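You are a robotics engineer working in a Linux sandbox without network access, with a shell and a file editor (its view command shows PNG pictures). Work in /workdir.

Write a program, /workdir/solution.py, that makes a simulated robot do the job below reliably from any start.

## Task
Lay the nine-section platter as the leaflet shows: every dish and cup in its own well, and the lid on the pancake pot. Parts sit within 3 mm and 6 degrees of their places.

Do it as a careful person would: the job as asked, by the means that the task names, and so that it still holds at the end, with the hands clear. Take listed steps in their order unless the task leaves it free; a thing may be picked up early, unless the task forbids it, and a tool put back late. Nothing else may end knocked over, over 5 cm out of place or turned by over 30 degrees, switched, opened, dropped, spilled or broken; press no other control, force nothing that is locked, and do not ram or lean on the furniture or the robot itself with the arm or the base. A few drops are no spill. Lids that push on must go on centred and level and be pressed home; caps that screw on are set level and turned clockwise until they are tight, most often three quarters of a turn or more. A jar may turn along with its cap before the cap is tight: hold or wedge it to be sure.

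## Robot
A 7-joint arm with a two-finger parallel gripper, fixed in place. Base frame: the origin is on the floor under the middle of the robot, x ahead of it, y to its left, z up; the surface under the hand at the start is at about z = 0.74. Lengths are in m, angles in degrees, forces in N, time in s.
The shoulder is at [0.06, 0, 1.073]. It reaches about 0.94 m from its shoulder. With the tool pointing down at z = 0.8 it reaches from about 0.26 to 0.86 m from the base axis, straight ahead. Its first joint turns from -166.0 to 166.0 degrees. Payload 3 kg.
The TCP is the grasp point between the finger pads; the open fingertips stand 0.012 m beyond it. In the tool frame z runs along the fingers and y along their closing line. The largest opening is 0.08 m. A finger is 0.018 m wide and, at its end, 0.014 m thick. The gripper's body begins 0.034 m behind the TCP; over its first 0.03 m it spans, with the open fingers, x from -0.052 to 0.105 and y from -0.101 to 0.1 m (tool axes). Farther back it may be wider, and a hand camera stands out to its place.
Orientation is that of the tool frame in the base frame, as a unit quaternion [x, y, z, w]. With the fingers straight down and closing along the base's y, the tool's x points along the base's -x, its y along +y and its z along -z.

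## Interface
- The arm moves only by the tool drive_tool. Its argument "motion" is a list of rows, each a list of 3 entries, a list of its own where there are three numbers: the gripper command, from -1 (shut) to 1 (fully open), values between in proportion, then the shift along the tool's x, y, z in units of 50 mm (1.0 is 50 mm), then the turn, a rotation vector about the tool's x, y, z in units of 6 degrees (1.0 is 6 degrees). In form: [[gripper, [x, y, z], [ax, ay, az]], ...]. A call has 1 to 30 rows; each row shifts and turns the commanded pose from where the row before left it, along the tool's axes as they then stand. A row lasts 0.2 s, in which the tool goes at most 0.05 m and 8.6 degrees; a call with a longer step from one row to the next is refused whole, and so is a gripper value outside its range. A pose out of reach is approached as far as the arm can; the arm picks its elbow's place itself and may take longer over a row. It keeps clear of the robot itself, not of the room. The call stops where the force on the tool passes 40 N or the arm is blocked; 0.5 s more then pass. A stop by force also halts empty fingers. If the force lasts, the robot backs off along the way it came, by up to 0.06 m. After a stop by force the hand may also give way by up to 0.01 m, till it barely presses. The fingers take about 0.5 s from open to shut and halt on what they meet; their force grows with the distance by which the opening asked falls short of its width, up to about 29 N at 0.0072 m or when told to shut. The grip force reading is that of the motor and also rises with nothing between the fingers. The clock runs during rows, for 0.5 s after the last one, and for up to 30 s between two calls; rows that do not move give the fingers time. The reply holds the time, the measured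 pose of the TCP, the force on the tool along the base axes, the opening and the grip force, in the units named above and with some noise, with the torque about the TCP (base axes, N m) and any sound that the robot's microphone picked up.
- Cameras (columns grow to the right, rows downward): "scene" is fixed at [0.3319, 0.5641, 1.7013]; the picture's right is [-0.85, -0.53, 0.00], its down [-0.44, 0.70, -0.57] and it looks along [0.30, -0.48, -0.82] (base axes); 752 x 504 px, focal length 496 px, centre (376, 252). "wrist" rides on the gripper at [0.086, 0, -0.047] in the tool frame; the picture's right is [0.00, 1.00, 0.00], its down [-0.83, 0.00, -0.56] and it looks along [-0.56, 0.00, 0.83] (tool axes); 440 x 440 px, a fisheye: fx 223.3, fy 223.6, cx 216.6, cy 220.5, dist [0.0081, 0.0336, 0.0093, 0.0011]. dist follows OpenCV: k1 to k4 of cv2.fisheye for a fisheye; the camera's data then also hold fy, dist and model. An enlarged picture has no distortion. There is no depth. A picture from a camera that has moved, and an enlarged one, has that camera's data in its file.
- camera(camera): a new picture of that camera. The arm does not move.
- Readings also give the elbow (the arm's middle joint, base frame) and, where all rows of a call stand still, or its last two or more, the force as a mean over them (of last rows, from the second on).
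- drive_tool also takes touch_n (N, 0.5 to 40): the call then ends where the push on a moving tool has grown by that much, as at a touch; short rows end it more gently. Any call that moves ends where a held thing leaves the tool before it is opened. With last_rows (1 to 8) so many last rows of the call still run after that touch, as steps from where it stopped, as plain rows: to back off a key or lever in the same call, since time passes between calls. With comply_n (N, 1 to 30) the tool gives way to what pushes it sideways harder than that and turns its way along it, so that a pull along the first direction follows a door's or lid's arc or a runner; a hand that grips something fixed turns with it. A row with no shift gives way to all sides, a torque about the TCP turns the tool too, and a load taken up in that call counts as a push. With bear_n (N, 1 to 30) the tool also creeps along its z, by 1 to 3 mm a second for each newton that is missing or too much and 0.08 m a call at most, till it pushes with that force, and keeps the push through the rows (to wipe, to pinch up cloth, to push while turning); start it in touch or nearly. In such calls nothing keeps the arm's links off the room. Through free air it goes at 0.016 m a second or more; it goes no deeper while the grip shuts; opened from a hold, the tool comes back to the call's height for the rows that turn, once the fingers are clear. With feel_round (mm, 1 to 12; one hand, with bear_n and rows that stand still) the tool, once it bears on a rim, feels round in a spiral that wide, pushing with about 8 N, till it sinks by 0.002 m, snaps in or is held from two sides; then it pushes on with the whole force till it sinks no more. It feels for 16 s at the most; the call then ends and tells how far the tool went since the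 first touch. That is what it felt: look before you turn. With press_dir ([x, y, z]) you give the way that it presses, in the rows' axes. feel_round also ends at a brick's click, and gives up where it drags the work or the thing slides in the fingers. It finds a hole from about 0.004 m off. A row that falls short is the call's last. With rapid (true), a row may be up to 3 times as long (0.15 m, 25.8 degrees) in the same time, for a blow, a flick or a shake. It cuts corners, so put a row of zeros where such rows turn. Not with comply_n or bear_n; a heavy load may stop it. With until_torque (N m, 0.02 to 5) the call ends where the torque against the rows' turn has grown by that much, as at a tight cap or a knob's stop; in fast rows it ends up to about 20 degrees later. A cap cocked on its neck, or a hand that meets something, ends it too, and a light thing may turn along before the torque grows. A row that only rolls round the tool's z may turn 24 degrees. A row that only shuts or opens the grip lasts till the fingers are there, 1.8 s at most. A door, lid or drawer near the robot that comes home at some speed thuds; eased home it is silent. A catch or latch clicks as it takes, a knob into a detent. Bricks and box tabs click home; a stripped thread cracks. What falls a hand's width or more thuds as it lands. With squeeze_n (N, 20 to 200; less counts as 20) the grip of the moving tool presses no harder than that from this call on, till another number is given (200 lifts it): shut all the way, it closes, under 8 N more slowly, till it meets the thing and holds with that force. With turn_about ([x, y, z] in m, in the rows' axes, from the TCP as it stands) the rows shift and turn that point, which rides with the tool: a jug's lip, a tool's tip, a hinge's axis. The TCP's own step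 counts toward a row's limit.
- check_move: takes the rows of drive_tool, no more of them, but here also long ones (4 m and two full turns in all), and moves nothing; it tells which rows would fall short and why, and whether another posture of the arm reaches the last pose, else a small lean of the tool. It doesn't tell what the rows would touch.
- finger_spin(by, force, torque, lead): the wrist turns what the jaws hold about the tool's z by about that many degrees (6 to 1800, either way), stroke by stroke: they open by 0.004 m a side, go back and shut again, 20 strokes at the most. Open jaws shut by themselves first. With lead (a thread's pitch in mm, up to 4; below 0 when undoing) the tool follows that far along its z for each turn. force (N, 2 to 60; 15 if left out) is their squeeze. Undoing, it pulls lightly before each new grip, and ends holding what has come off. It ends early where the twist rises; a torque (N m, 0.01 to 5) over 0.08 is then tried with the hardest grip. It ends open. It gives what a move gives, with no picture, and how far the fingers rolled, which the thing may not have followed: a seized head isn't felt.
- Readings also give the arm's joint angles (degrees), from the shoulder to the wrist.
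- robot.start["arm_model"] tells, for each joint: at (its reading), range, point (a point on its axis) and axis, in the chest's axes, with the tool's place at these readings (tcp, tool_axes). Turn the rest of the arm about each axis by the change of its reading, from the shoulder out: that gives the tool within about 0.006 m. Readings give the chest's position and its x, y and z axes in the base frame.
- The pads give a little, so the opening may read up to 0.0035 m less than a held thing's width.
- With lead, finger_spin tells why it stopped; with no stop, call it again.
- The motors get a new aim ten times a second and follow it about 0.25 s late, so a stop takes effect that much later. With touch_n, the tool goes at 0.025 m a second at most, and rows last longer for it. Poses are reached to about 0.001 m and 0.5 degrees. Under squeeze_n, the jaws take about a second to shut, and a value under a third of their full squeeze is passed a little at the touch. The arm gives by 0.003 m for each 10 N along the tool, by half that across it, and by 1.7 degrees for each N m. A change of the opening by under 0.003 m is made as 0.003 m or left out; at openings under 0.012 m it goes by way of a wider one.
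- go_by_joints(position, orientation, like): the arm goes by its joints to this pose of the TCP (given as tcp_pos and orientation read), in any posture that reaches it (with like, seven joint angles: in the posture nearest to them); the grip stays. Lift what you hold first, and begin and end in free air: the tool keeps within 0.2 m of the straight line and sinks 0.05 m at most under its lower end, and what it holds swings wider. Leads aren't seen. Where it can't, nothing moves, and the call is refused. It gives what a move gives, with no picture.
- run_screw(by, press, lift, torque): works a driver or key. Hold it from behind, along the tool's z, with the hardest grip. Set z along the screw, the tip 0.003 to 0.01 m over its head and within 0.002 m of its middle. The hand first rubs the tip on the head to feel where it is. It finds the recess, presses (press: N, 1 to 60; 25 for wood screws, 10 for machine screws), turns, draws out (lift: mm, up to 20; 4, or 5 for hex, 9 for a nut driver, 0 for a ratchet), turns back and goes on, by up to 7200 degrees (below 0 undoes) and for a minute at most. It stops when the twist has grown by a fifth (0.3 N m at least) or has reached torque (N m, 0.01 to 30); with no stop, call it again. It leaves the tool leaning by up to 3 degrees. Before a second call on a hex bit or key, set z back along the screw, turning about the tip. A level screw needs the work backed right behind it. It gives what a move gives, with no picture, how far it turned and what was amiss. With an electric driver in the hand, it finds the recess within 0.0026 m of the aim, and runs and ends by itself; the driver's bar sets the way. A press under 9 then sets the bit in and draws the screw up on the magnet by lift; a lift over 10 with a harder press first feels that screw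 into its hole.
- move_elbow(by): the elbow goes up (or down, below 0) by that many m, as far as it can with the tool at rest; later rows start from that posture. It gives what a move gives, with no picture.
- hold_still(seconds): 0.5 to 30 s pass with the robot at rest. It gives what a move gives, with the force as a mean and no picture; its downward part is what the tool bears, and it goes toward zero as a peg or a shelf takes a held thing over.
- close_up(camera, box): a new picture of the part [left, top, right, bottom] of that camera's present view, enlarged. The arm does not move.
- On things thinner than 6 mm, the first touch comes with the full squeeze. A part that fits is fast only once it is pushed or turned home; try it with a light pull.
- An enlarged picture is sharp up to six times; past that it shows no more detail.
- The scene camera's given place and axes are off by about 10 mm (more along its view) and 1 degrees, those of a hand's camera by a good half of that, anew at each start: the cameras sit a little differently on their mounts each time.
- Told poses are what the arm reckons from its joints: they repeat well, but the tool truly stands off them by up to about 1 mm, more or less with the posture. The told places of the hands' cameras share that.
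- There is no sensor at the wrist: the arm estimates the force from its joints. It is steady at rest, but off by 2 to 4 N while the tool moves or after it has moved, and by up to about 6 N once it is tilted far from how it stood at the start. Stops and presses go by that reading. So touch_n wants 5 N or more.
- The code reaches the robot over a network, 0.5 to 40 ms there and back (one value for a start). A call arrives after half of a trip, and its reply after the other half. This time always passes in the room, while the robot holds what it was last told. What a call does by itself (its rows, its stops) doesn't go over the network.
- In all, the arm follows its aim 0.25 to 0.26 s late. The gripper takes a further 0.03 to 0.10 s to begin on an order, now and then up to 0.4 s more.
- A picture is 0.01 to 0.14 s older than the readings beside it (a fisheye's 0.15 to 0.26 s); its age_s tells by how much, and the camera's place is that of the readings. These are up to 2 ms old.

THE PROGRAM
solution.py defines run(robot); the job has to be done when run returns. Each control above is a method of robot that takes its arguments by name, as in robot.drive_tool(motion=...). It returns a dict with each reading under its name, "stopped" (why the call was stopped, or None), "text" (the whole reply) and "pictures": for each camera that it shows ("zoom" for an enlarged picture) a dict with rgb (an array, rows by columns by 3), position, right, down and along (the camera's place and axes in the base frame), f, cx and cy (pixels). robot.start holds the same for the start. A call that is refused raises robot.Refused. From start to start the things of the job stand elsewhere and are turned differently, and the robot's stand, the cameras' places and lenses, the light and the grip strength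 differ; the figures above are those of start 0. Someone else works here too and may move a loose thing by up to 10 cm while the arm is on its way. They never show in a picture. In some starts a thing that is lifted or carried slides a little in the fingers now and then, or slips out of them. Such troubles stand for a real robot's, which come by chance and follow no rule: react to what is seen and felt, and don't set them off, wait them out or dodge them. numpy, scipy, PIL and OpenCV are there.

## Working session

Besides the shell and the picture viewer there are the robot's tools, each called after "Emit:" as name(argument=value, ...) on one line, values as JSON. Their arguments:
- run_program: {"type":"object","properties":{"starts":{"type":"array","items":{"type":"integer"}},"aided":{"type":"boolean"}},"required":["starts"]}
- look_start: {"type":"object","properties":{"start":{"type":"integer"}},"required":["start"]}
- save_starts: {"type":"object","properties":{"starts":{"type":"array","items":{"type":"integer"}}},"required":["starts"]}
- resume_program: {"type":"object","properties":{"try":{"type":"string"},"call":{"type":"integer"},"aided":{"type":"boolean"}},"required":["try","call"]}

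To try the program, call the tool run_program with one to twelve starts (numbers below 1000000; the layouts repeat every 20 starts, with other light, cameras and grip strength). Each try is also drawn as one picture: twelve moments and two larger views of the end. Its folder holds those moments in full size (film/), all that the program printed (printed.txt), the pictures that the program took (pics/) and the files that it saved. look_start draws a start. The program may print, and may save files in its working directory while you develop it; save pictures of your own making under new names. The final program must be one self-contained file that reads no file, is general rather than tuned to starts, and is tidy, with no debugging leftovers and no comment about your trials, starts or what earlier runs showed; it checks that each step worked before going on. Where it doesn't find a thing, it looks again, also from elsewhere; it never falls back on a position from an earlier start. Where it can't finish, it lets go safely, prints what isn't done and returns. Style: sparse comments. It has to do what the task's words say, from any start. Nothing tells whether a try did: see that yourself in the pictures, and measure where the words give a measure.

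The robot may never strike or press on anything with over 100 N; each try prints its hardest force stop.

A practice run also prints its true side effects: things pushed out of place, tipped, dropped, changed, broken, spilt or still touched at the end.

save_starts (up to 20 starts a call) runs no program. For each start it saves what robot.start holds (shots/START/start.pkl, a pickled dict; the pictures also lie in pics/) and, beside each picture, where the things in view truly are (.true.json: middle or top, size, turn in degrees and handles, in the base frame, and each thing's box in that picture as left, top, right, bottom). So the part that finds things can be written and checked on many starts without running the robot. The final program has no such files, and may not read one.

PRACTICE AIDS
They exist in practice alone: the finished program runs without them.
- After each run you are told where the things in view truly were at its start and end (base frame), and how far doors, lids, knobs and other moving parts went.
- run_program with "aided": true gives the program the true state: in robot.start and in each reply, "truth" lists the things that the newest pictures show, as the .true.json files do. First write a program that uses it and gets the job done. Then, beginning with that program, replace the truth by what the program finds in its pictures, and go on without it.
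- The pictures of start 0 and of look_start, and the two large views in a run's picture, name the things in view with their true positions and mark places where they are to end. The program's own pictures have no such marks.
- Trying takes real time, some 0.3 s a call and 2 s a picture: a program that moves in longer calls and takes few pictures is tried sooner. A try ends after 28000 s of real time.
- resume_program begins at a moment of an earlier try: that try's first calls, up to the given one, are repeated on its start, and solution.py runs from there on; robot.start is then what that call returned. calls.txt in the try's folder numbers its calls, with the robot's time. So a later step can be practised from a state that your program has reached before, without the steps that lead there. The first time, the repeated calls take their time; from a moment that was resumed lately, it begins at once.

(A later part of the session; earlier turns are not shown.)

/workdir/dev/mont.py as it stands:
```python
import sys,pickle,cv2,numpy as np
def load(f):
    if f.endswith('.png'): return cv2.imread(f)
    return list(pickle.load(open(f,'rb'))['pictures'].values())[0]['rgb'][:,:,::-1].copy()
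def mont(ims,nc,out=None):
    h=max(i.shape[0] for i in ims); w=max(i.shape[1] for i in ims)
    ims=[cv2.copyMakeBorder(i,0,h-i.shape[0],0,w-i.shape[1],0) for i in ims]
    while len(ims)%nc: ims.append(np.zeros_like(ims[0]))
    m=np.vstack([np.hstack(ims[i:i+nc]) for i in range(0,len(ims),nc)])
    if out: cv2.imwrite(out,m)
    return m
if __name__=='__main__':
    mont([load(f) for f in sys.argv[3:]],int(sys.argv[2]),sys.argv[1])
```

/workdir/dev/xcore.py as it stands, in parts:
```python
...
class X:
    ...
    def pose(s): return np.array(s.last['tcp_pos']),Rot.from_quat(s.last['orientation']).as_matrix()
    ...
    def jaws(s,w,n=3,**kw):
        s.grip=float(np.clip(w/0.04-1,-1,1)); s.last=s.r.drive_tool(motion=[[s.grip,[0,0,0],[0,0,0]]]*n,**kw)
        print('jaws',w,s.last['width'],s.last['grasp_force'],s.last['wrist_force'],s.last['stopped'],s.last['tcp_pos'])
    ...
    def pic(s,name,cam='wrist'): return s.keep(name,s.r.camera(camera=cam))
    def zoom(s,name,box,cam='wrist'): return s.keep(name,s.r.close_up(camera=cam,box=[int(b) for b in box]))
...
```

View /workdir/pics/a.png

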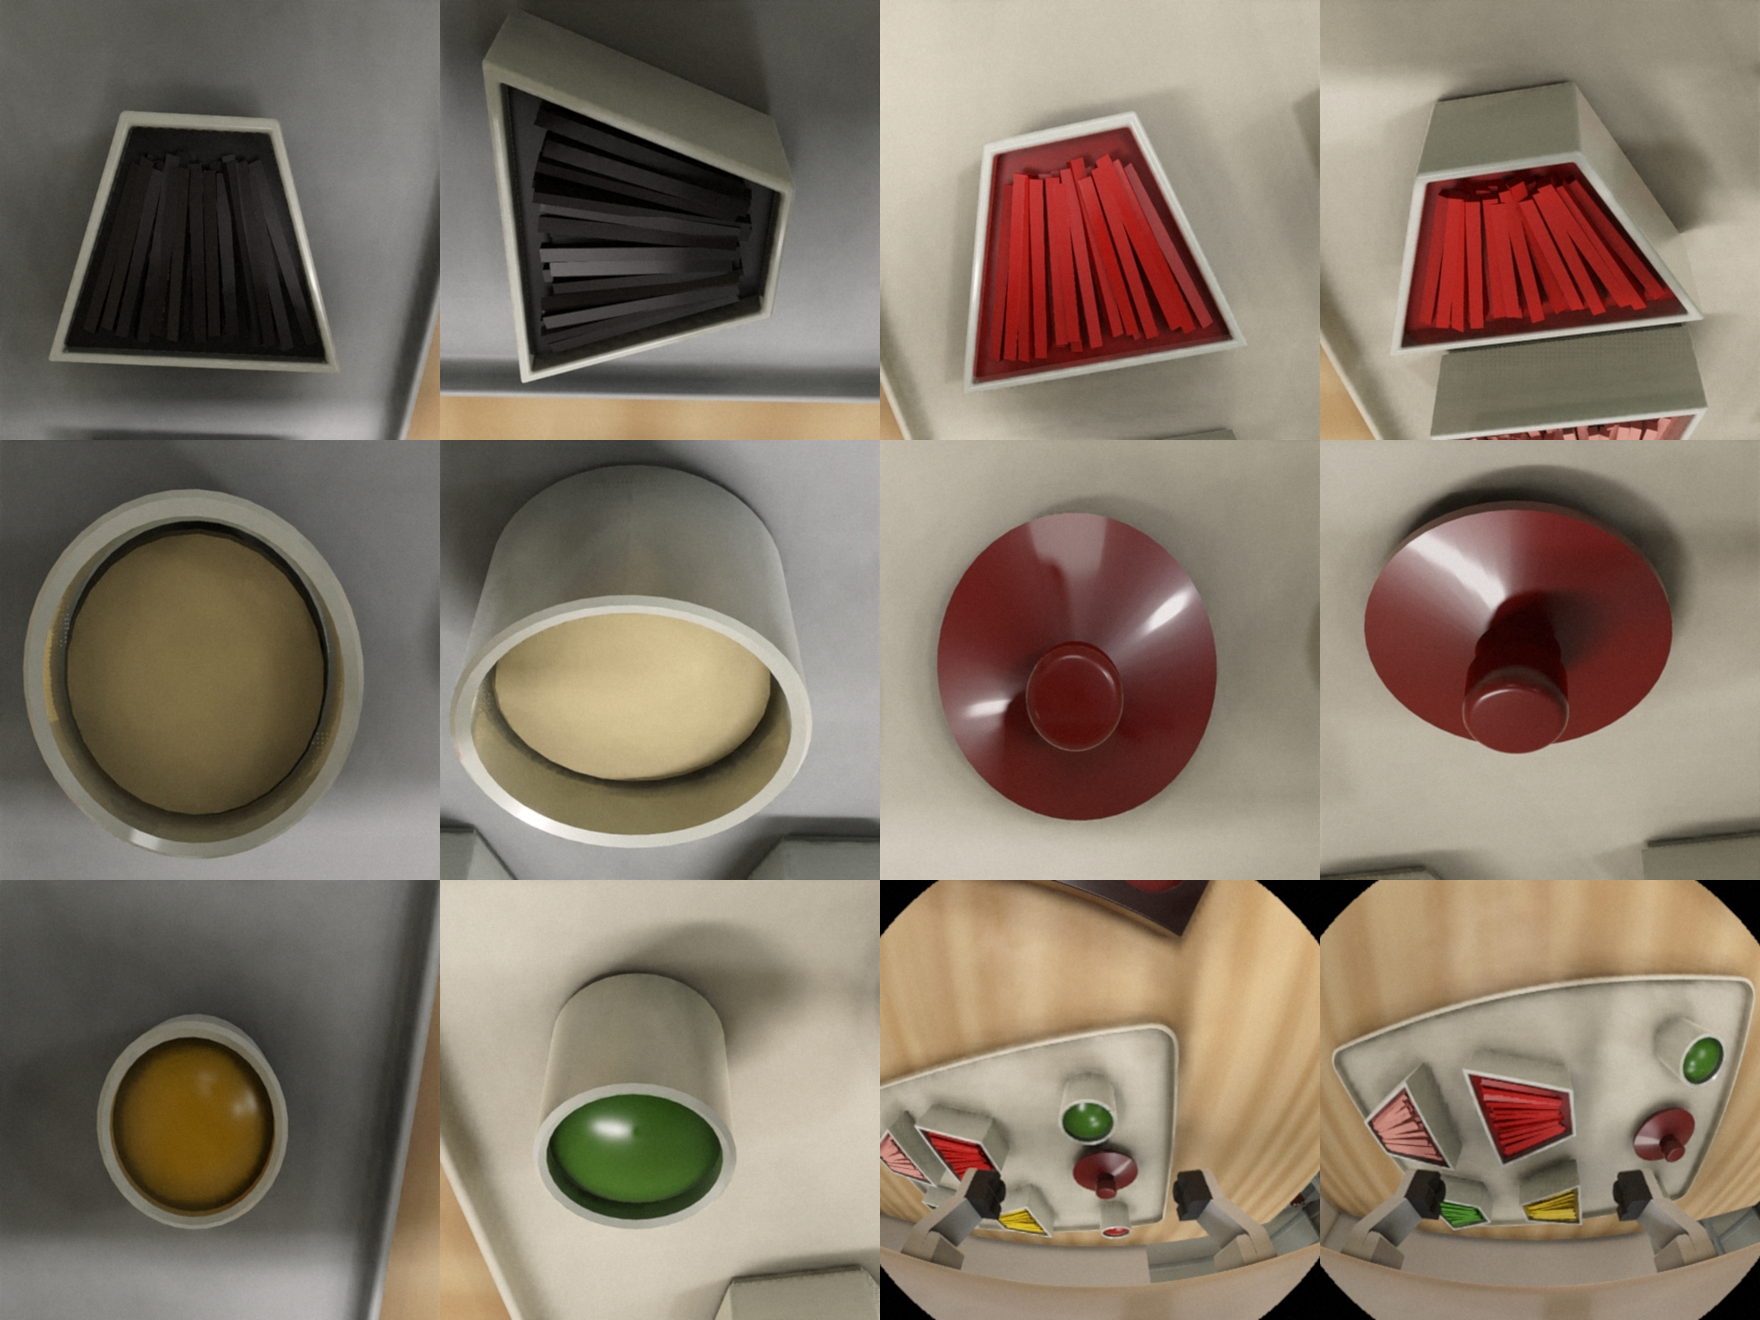

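```bash
cd /workdir; cat > dev/geo0.py <<'E'
import pickle, numpy as np, cv2, sys
sys.path.insert(0,'dev')
from mont import mont
from scipy.spatial.transform import Rotation as Rot
class V:
    def __init__(s,f):
        r=pickle.load(open(f,'rb')); p=list(r['pictures'].values())[0]; s.p=p; s.r=r
        s.img=p['rgb'].astype(np.float32); s.R0=Rot.from_matrix(np.stack([p['right'],p['down'],p['along']],1)).as_matrix(); s.t0=np.array(p['position'])
    def proj(s,X,he=np.zeros(6),off=0.5):
        R=s.R0@Rot.from_rotvec(he[3:]).as_matrix(); t=s.t0+s.R0@he[:3]
        d=(X-t)@R; p=s.p
        if 'dist' in p:
            r=np.hypot(d[...,0],d[...,1]); a=np.arctan2(r,d[...,2]); k=p['dist']; a=a*(1+k[0]*a**2+k[1]*a**4+k[2]*a**6+k[3]*a**8)/r
            return np.stack([p['cx']+p['f']*a*d[...,0],p['cy']+p['fy']*a*d[...,1]],-1)-off
        return np.stack([p['cx']+p['f']*d[...,0]/d[...,2],p['cy']+p['f']*d[...,1]/d[...,2]],-1)-off
    def rect(s,c,yaw,z,half,res,he=np.zeros(6)):
        g=np.arange(-half,half,res); x,y=np.meshgrid(g,-g); a=np.radians(yaw)
        X=np.stack([c[0]+x*np.cos(a)-y*np.sin(a),c[1]+x*np.sin(a)+y*np.cos(a),0*x+z],-1)
        uv=s.proj(X,he).astype(np.float32)
        return cv2.remap(s.p['rgb'],uv[...,0],uv[...,1],cv2.INTER_CUBIC)[:,:,::-1].copy()
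if __name__=='__main__':
    ims=[V(f'runs/004_start0/{n}.pkl').rect([0.587,0.015],-22,0.763,0.15,0.0004) for n in ['pz3','pz7']]
    mont(ims,2,'pics/a.png')
E
python3 dev/geo0.py
```

```text
(no output)
```

View /workdir/pics/a.png

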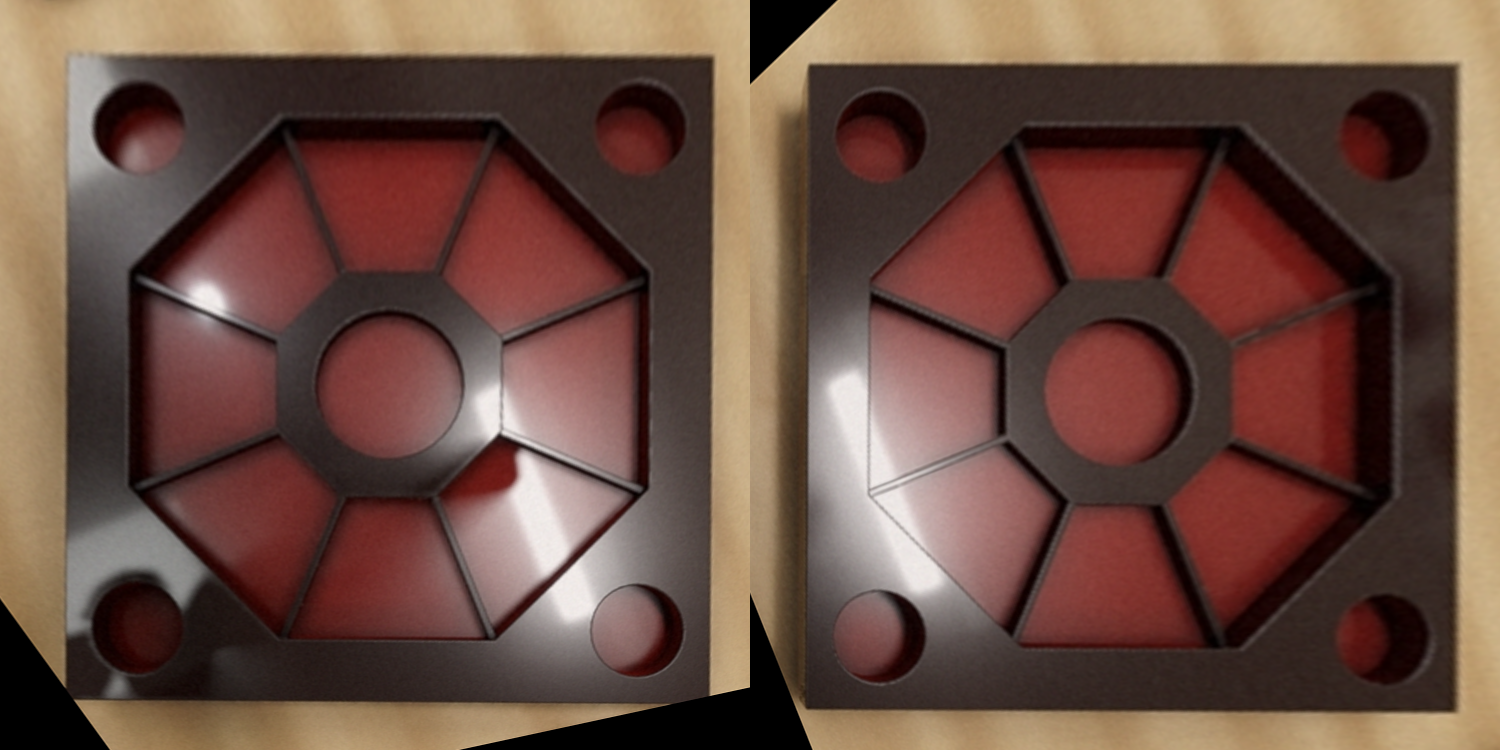

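```bash
cd /workdir; cat > dev/ba.py <<'E'
import pickle, numpy as np, cv2, sys
sys.path.insert(0,'dev')
from mont import mont
from geo0 import V
from scipy.spatial.transform import Rotation as Rot
from scipy.ndimage import gaussian_filter1d
def seg(a,b,n,m=0.06):
    t=np.linspace(m,1-m,n)[:,None]; a=np.array(a,float); b=np.array(b,float); d=(b-a)/np.linalg.norm(b-a)
    return a+(b-a)*t,np.tile(d,(n,1))
def poly(pts,z,n,wall,pol,use):
    o=[]
    for i in range(len(pts)):
        P,T=seg([*pts[i],z],[*pts[(i+1)%len(pts)],z],n); o.append((P,T,np.cross(T,[0,0,1.])*wall,np.full(n,pol),np.full(n,use)))
    return o
def circ(c,r,z,n,wall,pol,use):
    a=np.arange(n)*2*np.pi/n; d=np.stack([np.cos(a),np.sin(a),0*a],1)
    return [(np.array([*c,z])+r*d,np.cross([0,0,1.],d),d*wall,np.full(n,pol),np.full(n,use))]
def cat(o): return [np.concatenate([e[i] for e in o]) for i in range(5)]
def octo(ap): return [(ap/np.cos(np.pi/8)*np.cos(a),ap/np.cos(np.pi/8)*np.sin(a)) for a in np.pi/8+np.arange(8)*np.pi/4]
def measure(v,uv,n,pol,w):
    s=np.arange(-w-3,w+3.01,0.5); t=np.stack([-n[:,1],n[:,0]],1); prof=0
    for k in(-1.5,0,1.5):
        q=(uv[:,None]+n[:,None]*s[None,:,None]+k*t[:,None]).astype(np.float32)
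        prof=prof+cv2.remap(v.img,q[...,0],q[...,1],cv2.INTER_LINEAR)/3
    g=gaussian_filter1d(prof,1.5,axis=1,order=1)*2
    sc=np.where(pol[:,None]==0,np.linalg.norm(g,axis=2)/1.7,g.mean(2)*pol[:,None])
    pk=(sc[:,1:-1]>=sc[:,:-2])&(sc[:,1:-1]>sc[:,2:])&(np.abs(s[1:-1])<=w)
    val=np.where(pk,sc[:,1:-1]*np.exp(-0.5*(s[1:-1]/w)**2),-1); i=val.argmax(1)+1; r=np.arange(len(i))
    a,b,c=sc[r,i-1],sc[r,i],sc[r,i+1]
    off=s[i]+0.25*(a-c)/np.minimum(a-2*b+c,-1e-6)
    ok=(val.max(1)>2)&(uv>4).all(1)&(uv<435).all(1)
    return np.where(ok,off,0),np.where(ok,b/(b+8),0)
def ba(views,model,x0,sig,ws,off=lambda v,x:0.5,dbg=None):
    x=np.array(x0,float); sig=np.array(sig,float); free=np.where(sig>0)[0]
    for w in ws:
        M=[]
        for j,v in enumerate(views):
            (P,T,W,pol,use),he=model(x,j)
            uv=v.proj(P,he,off(v,x)); t=v.proj(P+T*1e-4,he,off(v,x))-uv; t/=np.linalg.norm(t,axis=1)[:,None]; n=np.stack([-t[:,1],t[:,0]],1)
            facing=((v.t0-P)*W).sum(1)>0
            o,wt=measure(v,uv,n,pol,w); wt=wt*((use==0)|((use==1)&~facing)|((use==2)&facing))
            M.append((uv+n*o[:,None],n,wt))
        def res(x):
            out=[]
            for j,v in enumerate(views):
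                (P,*_),he=model(x,j); out.append(((v.proj(P,he,off(v,x))-M[j][0])*M[j][1]).sum(1))
            return np.concatenate(out)
        wt=np.concatenate([m[2] for m in M]); r=res(x)
        J=np.stack([(res(x+np.eye(len(x))[k]*1e-6)-r)/1e-6 for k in free],1); dx=np.zeros(len(free))
        for it in range(8):
            e=r+J@dx; ww=wt/(1+(e/max(0.4,w/5))**2)
            H=J.T@(J*ww[:,None])+np.diag(1/sig[free]**2); dx=-np.linalg.solve(H,J.T@(ww*r)+(x-x0)[free]/sig[free]**2)
        x[free]+=dx
    r=res(x); k=0; st=[]
    for m in M:
        e=r[k:k+len(m[2])][m[2]>0.2]; k+=len(m[2]); st.append(round(float(np.median(np.abs(e))),2))
    print('med res',st)
    if dbg:
        ims=[]
        for j,v in enumerate(views):
            im=v.p['rgb'][:,:,::-1].copy(); (P,*_),he=model(x,j)
            for q,wt in zip(v.proj(P,he,off(v,x)),M[j][2]): cv2.circle(im,(int(q[0]*16),int(q[1]*16)),10,(0,255,0) if wt>0.2 else (255,0,0),-1,cv2.LINE_AA,4)
            ims.append(im)
        mont(ims,3,dbg)
    return x
def place(m,x,y,z,yaw):
    R=Rot.from_euler('z',yaw).as_matrix(); P,T,W,pol,use=m
    return P@R.T+[x,y,z],T@R.T,W@R.T,pol,use
def platter(h,ao,ai,rc,rk,ck):
    o=poly([(h,h),(-h,h),(-h,-h),(h,-h)],0,50,1,0,1)+poly(octo(ao),0,16,-1,0,1)+poly(octo(ai),0,8,1,0,1)+circ((0,0),rc,0,40,-1,0,1)
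    for a in(-1,1):
        for b in(-1,1): o+=circ((a*ck,b*ck),rk,0,28,-1,0,1)
    return cat(o)
if __name__=='__main__':
    np.set_printoptions(precision=5,suppress=True,linewidth=150)
    D='runs/004_start0/'
    for names in ([f'pz{i}' for i in range(8)],[f'p{i}' for i in range(8)],[f'pz{i}' for i in range(8)]+[f'p{i}' for i in range(8)]):
      views=[V(D+n+'.pkl') for n in names]
      for hs in (0,0.002):
        model=lambda x,j:(place(platter(*x[10:16]),*x[:4]),x[4:10])
        off=lambda v,x:0.5+(x[16:18] if 'dist' in v.p else 0)
        x0=[0.587,0.015,0.763,np.radians(-22),0,0,0,0,0,0,0.128,0.103,0.0446,0.030,0.018,0.0993,0,0]
        s=[.01,.01,.003,.1,.01,.01,.01,.02,.02,.02,hs,.002,.002,.002,.002,.002]+[1.0*(len(names)>8)]*2
        x=ba(views,model,x0,s,[14,10,7,5,3,2,2],off,dbg=None)
        print(x[:3],np.degrees(x[3]),x[4:7]*1000,np.degrees(x[7:10]),x[10:16]*1000,x[16:])
E
python3 dev/ba.py
```

```text
med res [0.21, 0.21, 0.14, 0.19, 0.22, 0.12, 0.3, 0.13]
[0.58745 0.01352 0.76297] -22.385837194711673 [3.56109 1.48066 3.34178] [0.23727 0.07315 0.22326] [128.      104.23508  43.87345  31.07977  17.73477  99.04712] [0. 0.]
med res [0.22, 0.21, 0.14, 0.18, 0.22, 0.12, 0.3, 0.14]
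[0.58745 0.01352 0.76296] -22.381933174194447 [3.55477 1.46126 3.40088] [0.23631 0.07533 0.22031] [127.96752 104.23     43.86543  31.07009  17.73492  99.02732] [0. 0.]
med res [0.15, 0.1, 0.22, 0.22, 0.22, 0.19, 0.17, 0.15]
[0.58745 0.01352 0.76268] -22.383949898636647 [3.75106 1.64049 3.22336] [0.2433  0.06864 0.2087 ] [128.      104.01045  43.72474  31.1462   17.5945   98.99154] [0. 0.]
med res [0.18, 0.13, 0.17, 0.17, 0.2, 0.12, 0.17, 0.18]
[0.58744 0.01353 0.76254] -22.31425172344501 [3.64215 1.38215 4.06839] [0.23669 0.10712 0.15237] [127.53151 103.95014  43.82427  31.05357  17.57986  98.69964] [0. 0.]
med res [0.27, 0.26, 0.19, 0.15, 0.18, 0.16, 0.33, 0.11, 0.19, 0.15, 0.15, 0.29, 0.25, 0.16, 0.24, 0.2]
[0.58745 0.01352 0.76288] -22.400229215605535 [3.60353 1.54379 3.31623] [0.25276 0.06406 0.22923] [128.      104.20866  43.86266  31.08722  17.6834   99.02488] [0.09207 0.19166]
med res [0.3, 0.28, 0.15, 0.14, 0.18, 0.13, 0.32, 0.11, 0.19, 0.14, 0.15, 0.27, 0.24, 0.16, 0.23, 0.2]
[0.58745 0.01352 0.76284] -22.380305743560182 [3.56373 1.46292 3.57998] [0.24978 0.07691 0.21414] [127.8526  104.18419  43.86554  31.04599  17.67552  98.92545] [0.09246 0.18927]
```

```bash
cd /workdir; cat > dev/ba2.py <<'E'
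from ba import *
np.set_printoptions(precision=5,suppress=True,linewidth=150)
D='runs/004_start0/'
def platter(h,ao,ai,rc,rk,ck,zi):
    o=poly([(h,h),(-h,h),(-h,-h),(h,-h)],0,50,1,0,1)+poly(octo(ao),0,16,-1,0,1)+poly(octo(ai),zi,8,1,0,1)+circ((0,0),rc,zi,60,-1,0,0)
    for a in(-1,1):
        for b in(-1,1): o+=circ((a*ck,b*ck),rk,0,28,-1,0,0)
    return cat(o)
names=[f'pz{i}' for i in range(8)]+['pzz2','pzz5']
views=[V(D+n+'.pkl') for n in names]
model=lambda x,j:(place(platter(*x[10:17]),*x[:4]),x[4:10])
x0=[0.58745,0.0135,0.763,np.radians(-22.38),.0035,.0015,.0033,.004,.001,.004,0.128,0.104,0.0446,0.030,0.018,0.0993,-0.003]
s=[.01,.01,.003,.1,.01,.01,.01,.02,.02,.02,0,.002,.002,.002,.002,.002,.005]
x=ba(views,model,x0,s,[5,5,3,2,2,2])
print(x[:3],np.degrees(x[3]),x[4:7]*1000,np.degrees(x[7:10]),x[10:]*1000)
pickle.dump(x,open('dev/he0.pkl','wb'))
he=x[4:10]
ims=[]
for n in ['pz2','pzz2','pzz5']:
    v=V(D+n+'.pkl'); im=cv2.resize(v.p['rgb'][:,:,::-1],None,fx=1.5,fy=1.5,interpolation=cv2.INTER_CUBIC); im=(255*(im/255.)**0.6).astype(np.uint8)
    for dz,col in[(0,(0,255,0)),(-0.012,(255,255,0))]:
        P=place(platter(*x[10:17]),*x[:4])[0].copy()
        if dz: P[:,2]=x[2]+dz
        for q in (v.proj(P,he,0))*1.5-0.5: cv2.circle(im,(int(q[0]*16),int(q[1]*16)),12,col,-1,cv2.LINE_AA,4)
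    ims.append(im)
mont(ims,3,'pics/a.png')
E
PYTHONPATH=dev python3 dev/ba2.py
```

```text
Traceback (most recent call last):
  File "/workdir/dev/ba2.py", line 1, in <module>
    from ba import *
  File "/workdir/dev/ba.py", line 1, in <module>
    import pickle, numpy as np, cv2, sys
ModuleNotFoundError: No module named 'cv2'
```

View /workdir/pics/a.png

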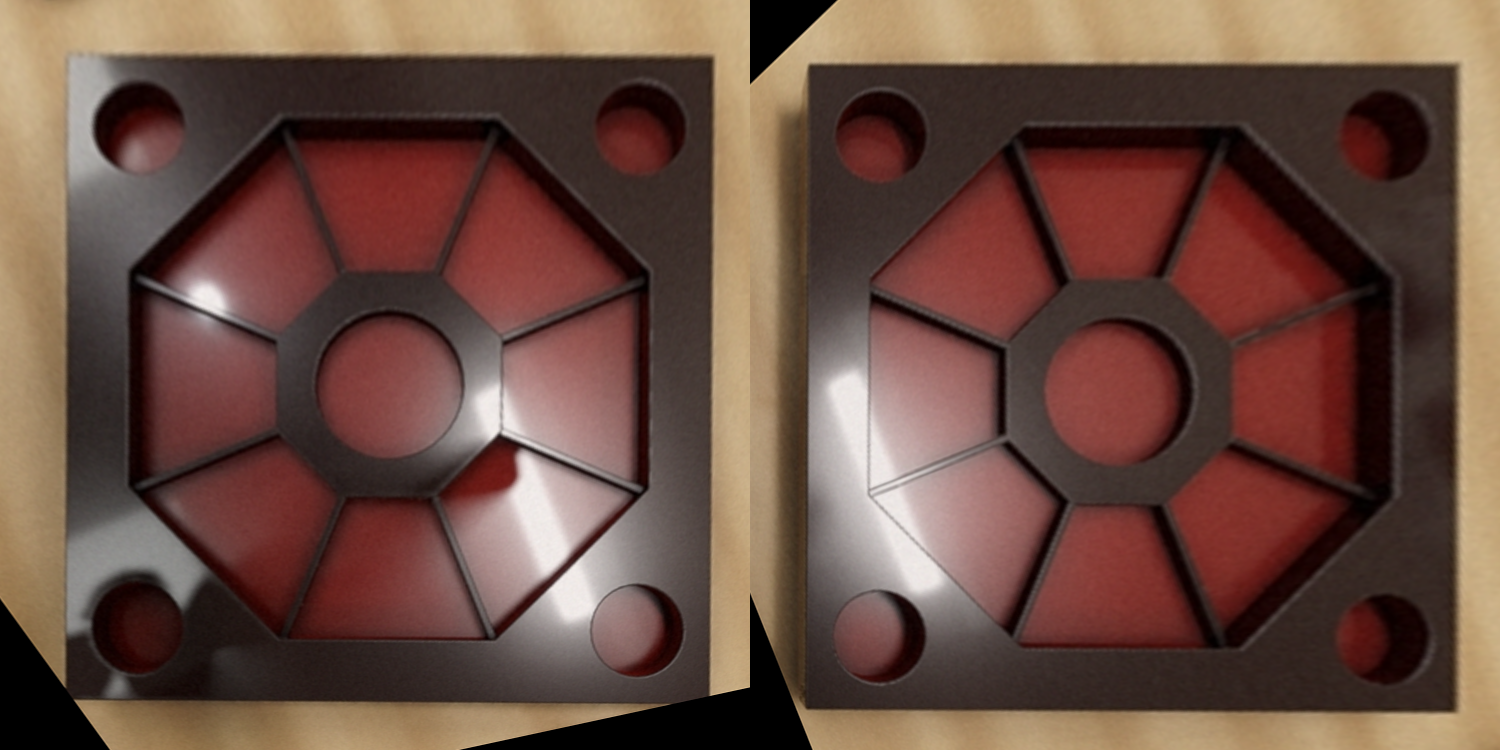

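```bash
cd /workdir; python3 dev/ba2.py
```

```text
med res [0.19, 0.22, 0.17, 0.26, 0.21, 0.17, 0.27, 0.15, 0.4, 0.64]
[0.58745 0.01353 0.76298] -22.387160981849043 [3.80786 1.24899 3.30799] [0.191   0.02863 0.21207] [128.      104.30366  45.7181   30.33404  17.91728  99.17548  -5.70225]
```

View /workdir/pics/a.png

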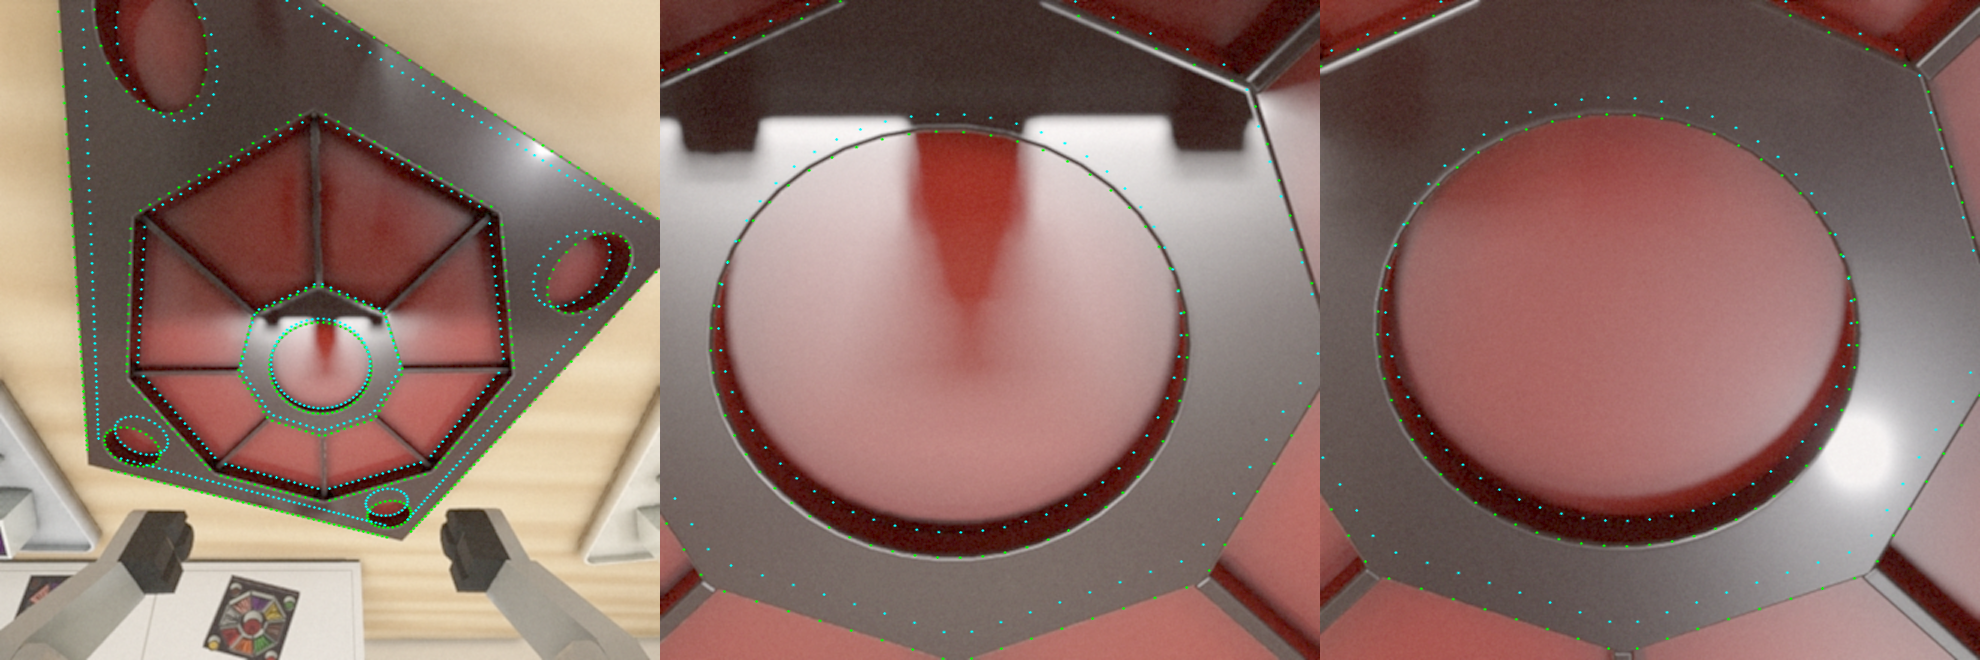

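```bash
cd /workdir; cat > dev/ba3.py <<'E'
from ba import *
np.set_printoptions(precision=2,suppress=True,linewidth=150)
D='runs/004_start0/'
he=pickle.load(open('dev/he0.pkl','rb'))[4:10]
def trap(d,w,sl=np.tan(np.pi/8)):  # half depth, half width at the middle; +x is the long side
    return [(d,-(w+d*sl)),(d,w+d*sl),(-d,w-d*sl),(-d,-(w-d*sl))]
def dish(d,w,di,wi,sl,db,wb):
    return cat(poly(trap(d,w,sl),0,25,1,1,0)+poly(trap(di,wi,sl),0,25,-1,-1,0)+poly(trap(db,wb,sl),-0.030,25,1,0,2))
def cup(r,ri,rb,h): return cat(circ((0,0),r,0,60,1,1,0)+circ((0,0),ri,0,60,-1,-1,0)+circ((0,0),rb,-h,60,1,0,2))
def lid(r,zr,rk,zk): return cat(circ((0,0),r,zr,60,1,-1,0)+circ((0,0),rk,zk,40,1,0,0))
ims=[]
def go(k,f,p0,g0,gs):
    views=[V(D+f'{k}z{j}.pkl') for j in range(3)]
    for flip in(1,):
        model=lambda x,j:((lambda m:(m[0],m[1],m[2],-m[3]*SG,m[4]))(place(f(*x[4:]),*x[:4])),he)
        x=ba(views,model,p0+g0,[.01,.01,.003,.1*('dish' in k)]+[0]*len(gs),[12,10,8,6],dbg=None)
        x=ba(views,model,x,[.01,.01,.003,.1*('dish' in k)]+gs,[6,5,4,3,3,2],dbg='pics/t.png')
        print(k,x[:3]*1000,np.degrees(x[3]),x[4:]*1000); ims.append(cv2.imread('pics/t.png'))
SG=-1
v=V(D+'pepperdishz0.pkl'); 
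for SG in (-1,):
  go('mushroomdish',dish,[0.638,-0.2705,0.774,np.radians(-2)],[.0275,.028,.025,.0255,0.414,.0275,.028],[.002]*4+[.05,.002,.002])
  go('pepperdish',dish,[0.661,0.3215,0.774,np.radians(10)],[.0275,.028,.025,.0255,0.414,.0275,.028],[.002]*4+[.05,.002,.002])
  go('pancakepot',cup,[0.53,-0.3215,0.784,0],[.029,.026,.029,.04],[.002]*3+[0])
  go('pestocup',cup,[0.562,0.28,0.778,0],[.017,.015,.017,.034],[.002]*3+[0])
  go('mustardcup',cup,[0.534,-0.2415,0.778,0],[.017,.015,.017,.034],[.002]*3+[0])
  go('pancakelid',lid,[0.548,0.359,0.744,0],[.029,.008,.008,.031],[.002,.002,.002,0])
mont([ims[i] for i in (1,2,5)],1,'pics/a.png')
E
python3 dev/ba3.py
```

```text
med res [0.34, 1.08, 1.08]
med res [0.19, 0.15, 0.35]
mushroomdish [ 639.75 -271.87  774.46] -2.358248007982505 [ 27.32  27.87  25.23  26.   412.21  28.06  27.51]
med res [0.84, 1.9, 1.26]
med res [0.17, 0.33, 0.32]
pepperdish [659.56 319.81 775.02] 9.558602830213946 [ 27.53  27.98  24.76  24.7  415.71  25.84  28.32]
med res [0.88, 1.86, 2.03]
med res [0.35, 0.82, 0.86]
pancakepot [ 531.36 -320.9   780.81] 0.0 [28.94 26.07 27.64 40.  ]
med res [1.92, 2.09, 2.27]
med res [0.57, 0.57, 0.95]
pestocup [561.13 279.47 778.02] 0.0 [16.01 15.67 16.16 34.  ]
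med res [1.68, 2.14, 1.93]
med res [0.73, 0.84, 0.7]
mustardcup [ 534.28 -243.62  777.84] 0.0 [17.   14.68 16.67 34.  ]
med res [2.11, 2.22, 1.4]
med res [0.88, 0.71, 0.26]
pancakelid [550.   359.38 744.16] 0.0 [29.5   9.83  8.32 31.  ]
```

```bash
cd /workdir; python3 - <<'E'
s=open('dev/ba3.py').read()
a=s.index('def go('); b=s.index('SG=-1')
s=s[:a]+'''def go(k,f,p0,g0,gs):
    views=[V(D+f'{k}z{j}.pkl') for j in range(3)]; n=len(g0)
    model=lambda x,j:((lambda m:(m[0]+x[4+n+3*j:7+n+3*j],m[1],m[2],-m[3]*SG,m[4]))(place(f(*x[4:4+n]),*x[:4])),he)
    x=ba(views,model,p0+g0+[0]*9,[.01,.01,.0002,.1*('dish' in k)]+[0]*len(gs)+[.001,.001,.0003]*3,[16,14,12,10,8,6],dbg=None)
    x=ba(views,model,x,[.01,.01,.0002,.1*('dish' in k)]+gs+[.001,.001,.0003]*3,[6,5,4,3,3,2],dbg='pics/t.png')
    print(k,x[:3]*1000,np.degrees(x[3]),x[4:4+n]*1000,x[4+n:]*1000); ims.append(cv2.imread('pics/t.png'))
'''+s[b:]
open('dev/ba3.py','w').write(s)
E
python3 dev/ba3.py
```

```text
med res [0.11, 0.9, 2.16]
med res [0.08, 0.21, 0.15]
mushroomdish [ 639.66 -271.28  774.26] -2.3678774200375847 [ 27.23  28.72  25.31  26.76 413.34  27.98  26.55] [-0.07 -1.49  0.15 -0.16 -1.46  0.43  0.25  2.93 -0.01]
med res [0.8, 1.87, 0.44]
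med res [0.31, 0.46, 0.16]
pepperdish [659.91 321.27 773.82] 9.56860842814829 [ 27.8   26.74  25.05  24.94 414.37  26.38  28.08] [-0.06 -1.68 -0.15  0.89 -1.4  -0.11 -0.84  3.07 -0.14]
med res [1.92, 2.69, 1.57]
med res [0.66, 0.87, 0.38]
pancakepot [ 529.45 -323.05  783.47] 0.0 [29.12 25.9  27.48 40.  ] [ 0.58 -1.32 -0.41 -1.65  2.17 -0.52  1.07 -0.87 -0.27]
med res [1.8, 1.94, 1.98]
med res [0.72, 0.76, 0.46]
pestocup [562.57 280.33 777.53] 0.0 [16.18 15.68 17.17 34.  ] [ 0.61 -1.63 -0.33 -0.82 -0.04 -0.45  0.22  1.67 -0.28]
med res [1.62, 1.5, 1.79]
med res [0.66, 0.69, 0.55]
mustardcup [ 534.24 -241.23  777.75] 0.0 [16.41 15.47 16.89 34.  ] [-0.04 -1.76 -0.16  0.93 -0.19 -0.14 -0.88  1.96 -0.26]
med res [1.88, 1.35, 1.35]
med res [0.66, 0.39, 0.4]
pancakelid [550.08 359.4  743.99] 0.0 [28.65  8.44  7.95 31.  ] [-0.47 -0.96  0.39  0.3  -0.42 -0.43  0.19  1.38  0.02]
```

View /workdir/pics/a.png

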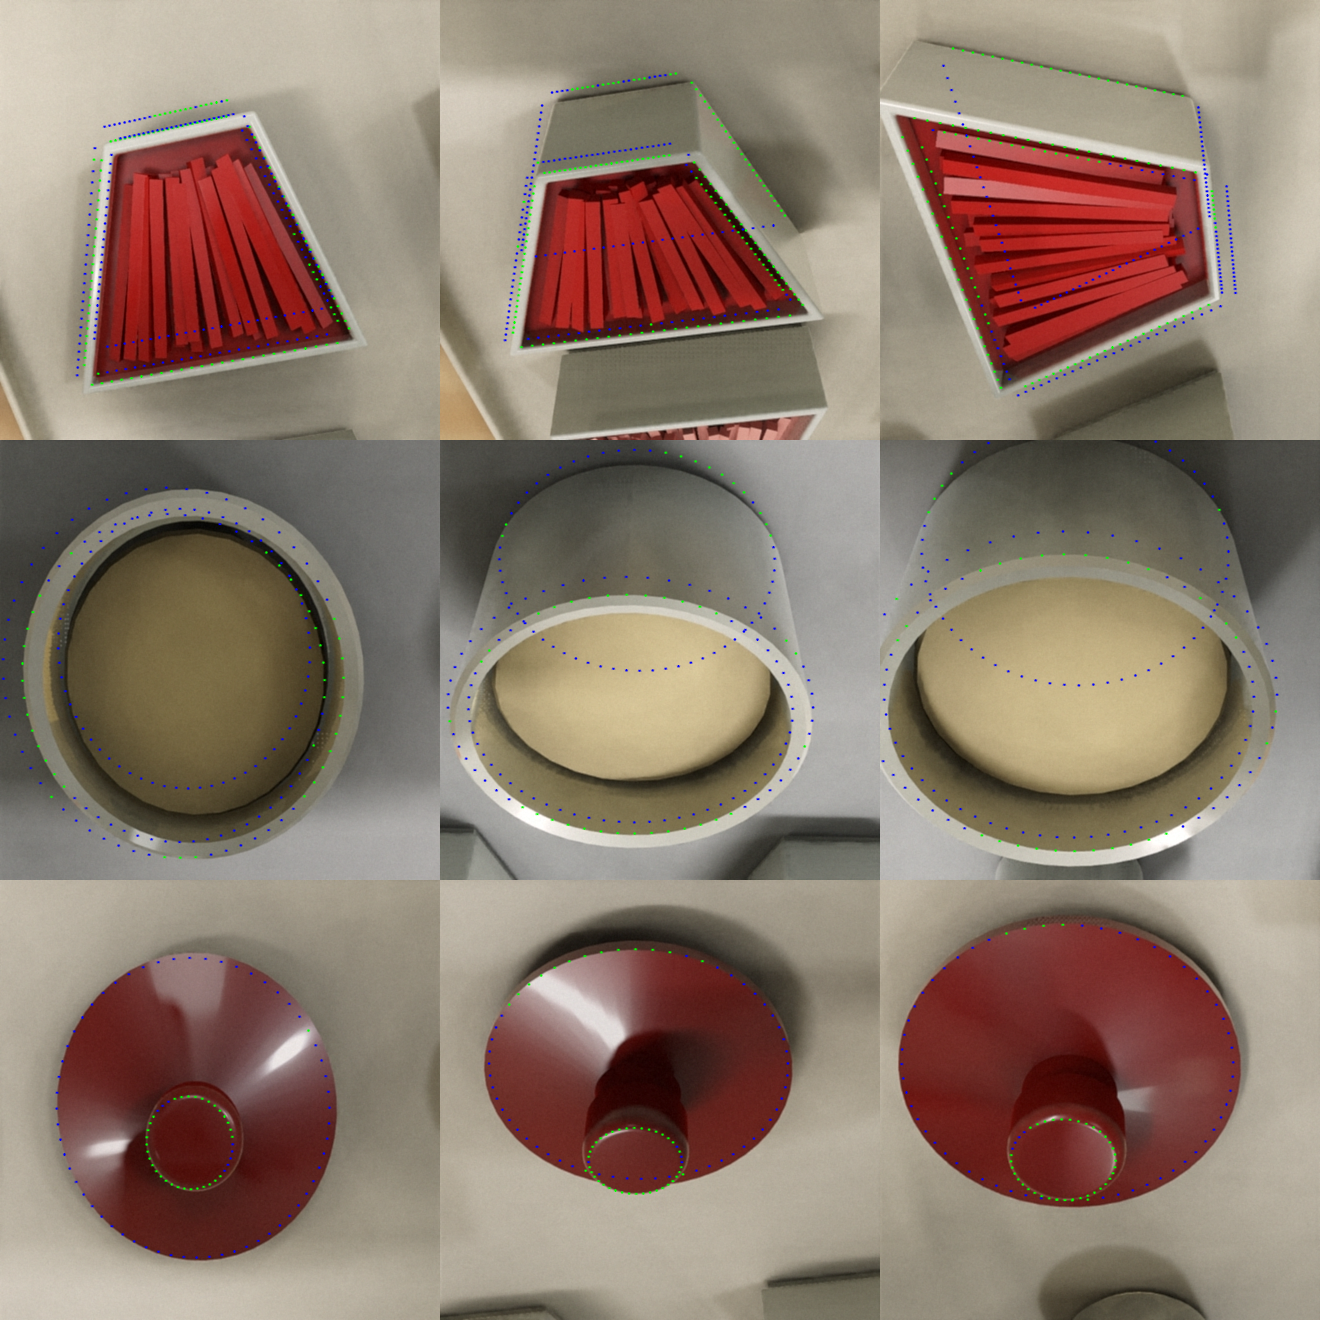

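```bash
cd /workdir; sed -i 's/for SG in (-1,)/for SG in (1,)/' dev/ba3.py; python3 dev/ba3.py
```

```text
med res [0.17, 0.31, 0.45]
med res [0.15, 0.27, 0.24]
mushroomdish [ 637.5  -270.49  774.3 ] -2.3621002862247504 [ 27.53  28.12  25.04  25.48 414.13  25.79  27.81] [-0.02  0.13  0.12 -0.14  0.08  0.45  0.16 -0.21  0.11]
med res [0.18, 0.5, 0.42]
med res [0.11, 0.18, 0.18]
pepperdish [661.91 322.27 774.27] 9.576236950838883 [ 27.5   28.04  25.07  25.46 413.87  25.68  26.7 ] [ 0.02 -0.09 -0.14 -0.03  0.28  0.73  0.02 -0.18  0.03]
med res [0.77, 1.02, 0.53]
med res [0.1, 0.22, 0.19]
pancakepot [ 530.52 -320.82  783.53] 0.0 [29.2  25.89 28.57 40.  ] [-0.23 -0.13 -0.62  0.31 -0.06 -0.16 -0.08  0.2  -0.27]
med res [0.94, 0.67, 1.04]
med res [0.16, 0.15, 0.15]
pestocup [563.1  280.49 777.04] 0.0 [17.22 14.89 16.78 34.  ] [-0.39 -0.47 -0.92  0.75 -0.3  -0.51 -0.34  0.78 -0.72]
med res [1.0, 0.95, 0.99]
med res [0.11, 0.15, 0.11]
mustardcup [ 534.02 -240.95  777.28] 0.0 [17.17 14.84 17.   34.  ] [-0.32 -0.43 -0.44  0.44 -0.15 -0.72 -0.13  0.58 -0.46]
med res [0.47, 2.45, 0.57]
med res [0.14, 0.27, 0.16]
pancakelid [549.36 359.24 745.25] 0.0 [28.87  9.18  8.57 31.  ] [-0.2   0.1   1.04 -0.22 -0.21  0.52  0.43  0.11  1.25]
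```

```bash
cd /workdir; cat > dev/x2.py <<'E'
def run(robot):
    x=X(robot); T=x.truth
    off=np.array([0.0005,-0.0007,0])
    def at(n):
        return np.array(T[n]['centre'])+off
    def u(a): return np.array([np.cos(np.radians(a)),np.sin(np.radians(a)),0])
    def Z(p,z): return [p[0],p[1],z]
    c=np.array([0.5875,0.0135,0]); py=-22.4
    tr=np.array([0.642,0.376,0])+off; ta=9.6
    g=tr-u(ta)*0.153
    x.jaws(0.022)
    x.go(Z(g,0.83),90+ta); x.pic('t0'); x.go(Z(g,0.759),step=0.02); x.pic('t1'); x.pic('t1s','scene')
    x.jaws(0)
    x.go(Z(g-u(ta)*0.06,0.759),step=0.01); x.pic('t2')
    x.jaws(0.022); x.go(Z(g-u(ta)*0.06,0.83)); x.pic('t3s','scene')
    print(T['cucumber dish'],T.get('cream topping tray'))
    def pp(n,w,top,depth,psi0,tgt,psi1,seat,k):
        p=at(n); x.go(Z(x.pose()[0],0.85)); x.jaws(w+0.014)
        x.go(Z(p,0.85),psi0); x.pic(k+'0'); zg=top-depth+0.012
        x.go(Z(p,zg),step=0.02); x.pic(k+'1'); x.jaws(0)
        x.go(Z(p,zg+0.05),step=0.015); x.pic(k+'2'); x.zoom(k+'2z',[90,170,350,430])
        x.go(Z(tgt,zg+0.05),psi1,step=0.03); x.pic(k+'3'); x.zoom(k+'3z',[90,130,350,390])
        x.go(Z(tgt,zg+seat+0.018),step=0.015); x.pic(k+'4'); x.zoom(k+'4z',[90,170,350,430])
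        x.go(Z(tgt,zg+seat-0.004),step=0.004,touch_n=6,tail=0); print(x.last['text'][:120]); x.pic(k+'5')
        x.jaws(w+0.006); x.go(Z(tgt,0.85),step=0.02); x.pic(k+'6'); print(T[n])
    pp('cucumber dish',0.055,0.774,0.012,99.6,c+0.075*u(py+45),90+py+45,0.0045,'d')
    pp('pesto cup',0.034,0.778,0.016,9.6,c+0.14*u(py+135),py+45,0.0045,'c')
    pp('pancake pot',0.058,0.784,0.011,0,c,0,0.0045,'p')
    pp('pancake pot lid',0.018,0.775,0.014,9.6,c,0,0.039,'l')
    x.pic('end','scene')
E
cat dev/xcore.py dev/x2.py > solution.py
```

```text
(no output)
```

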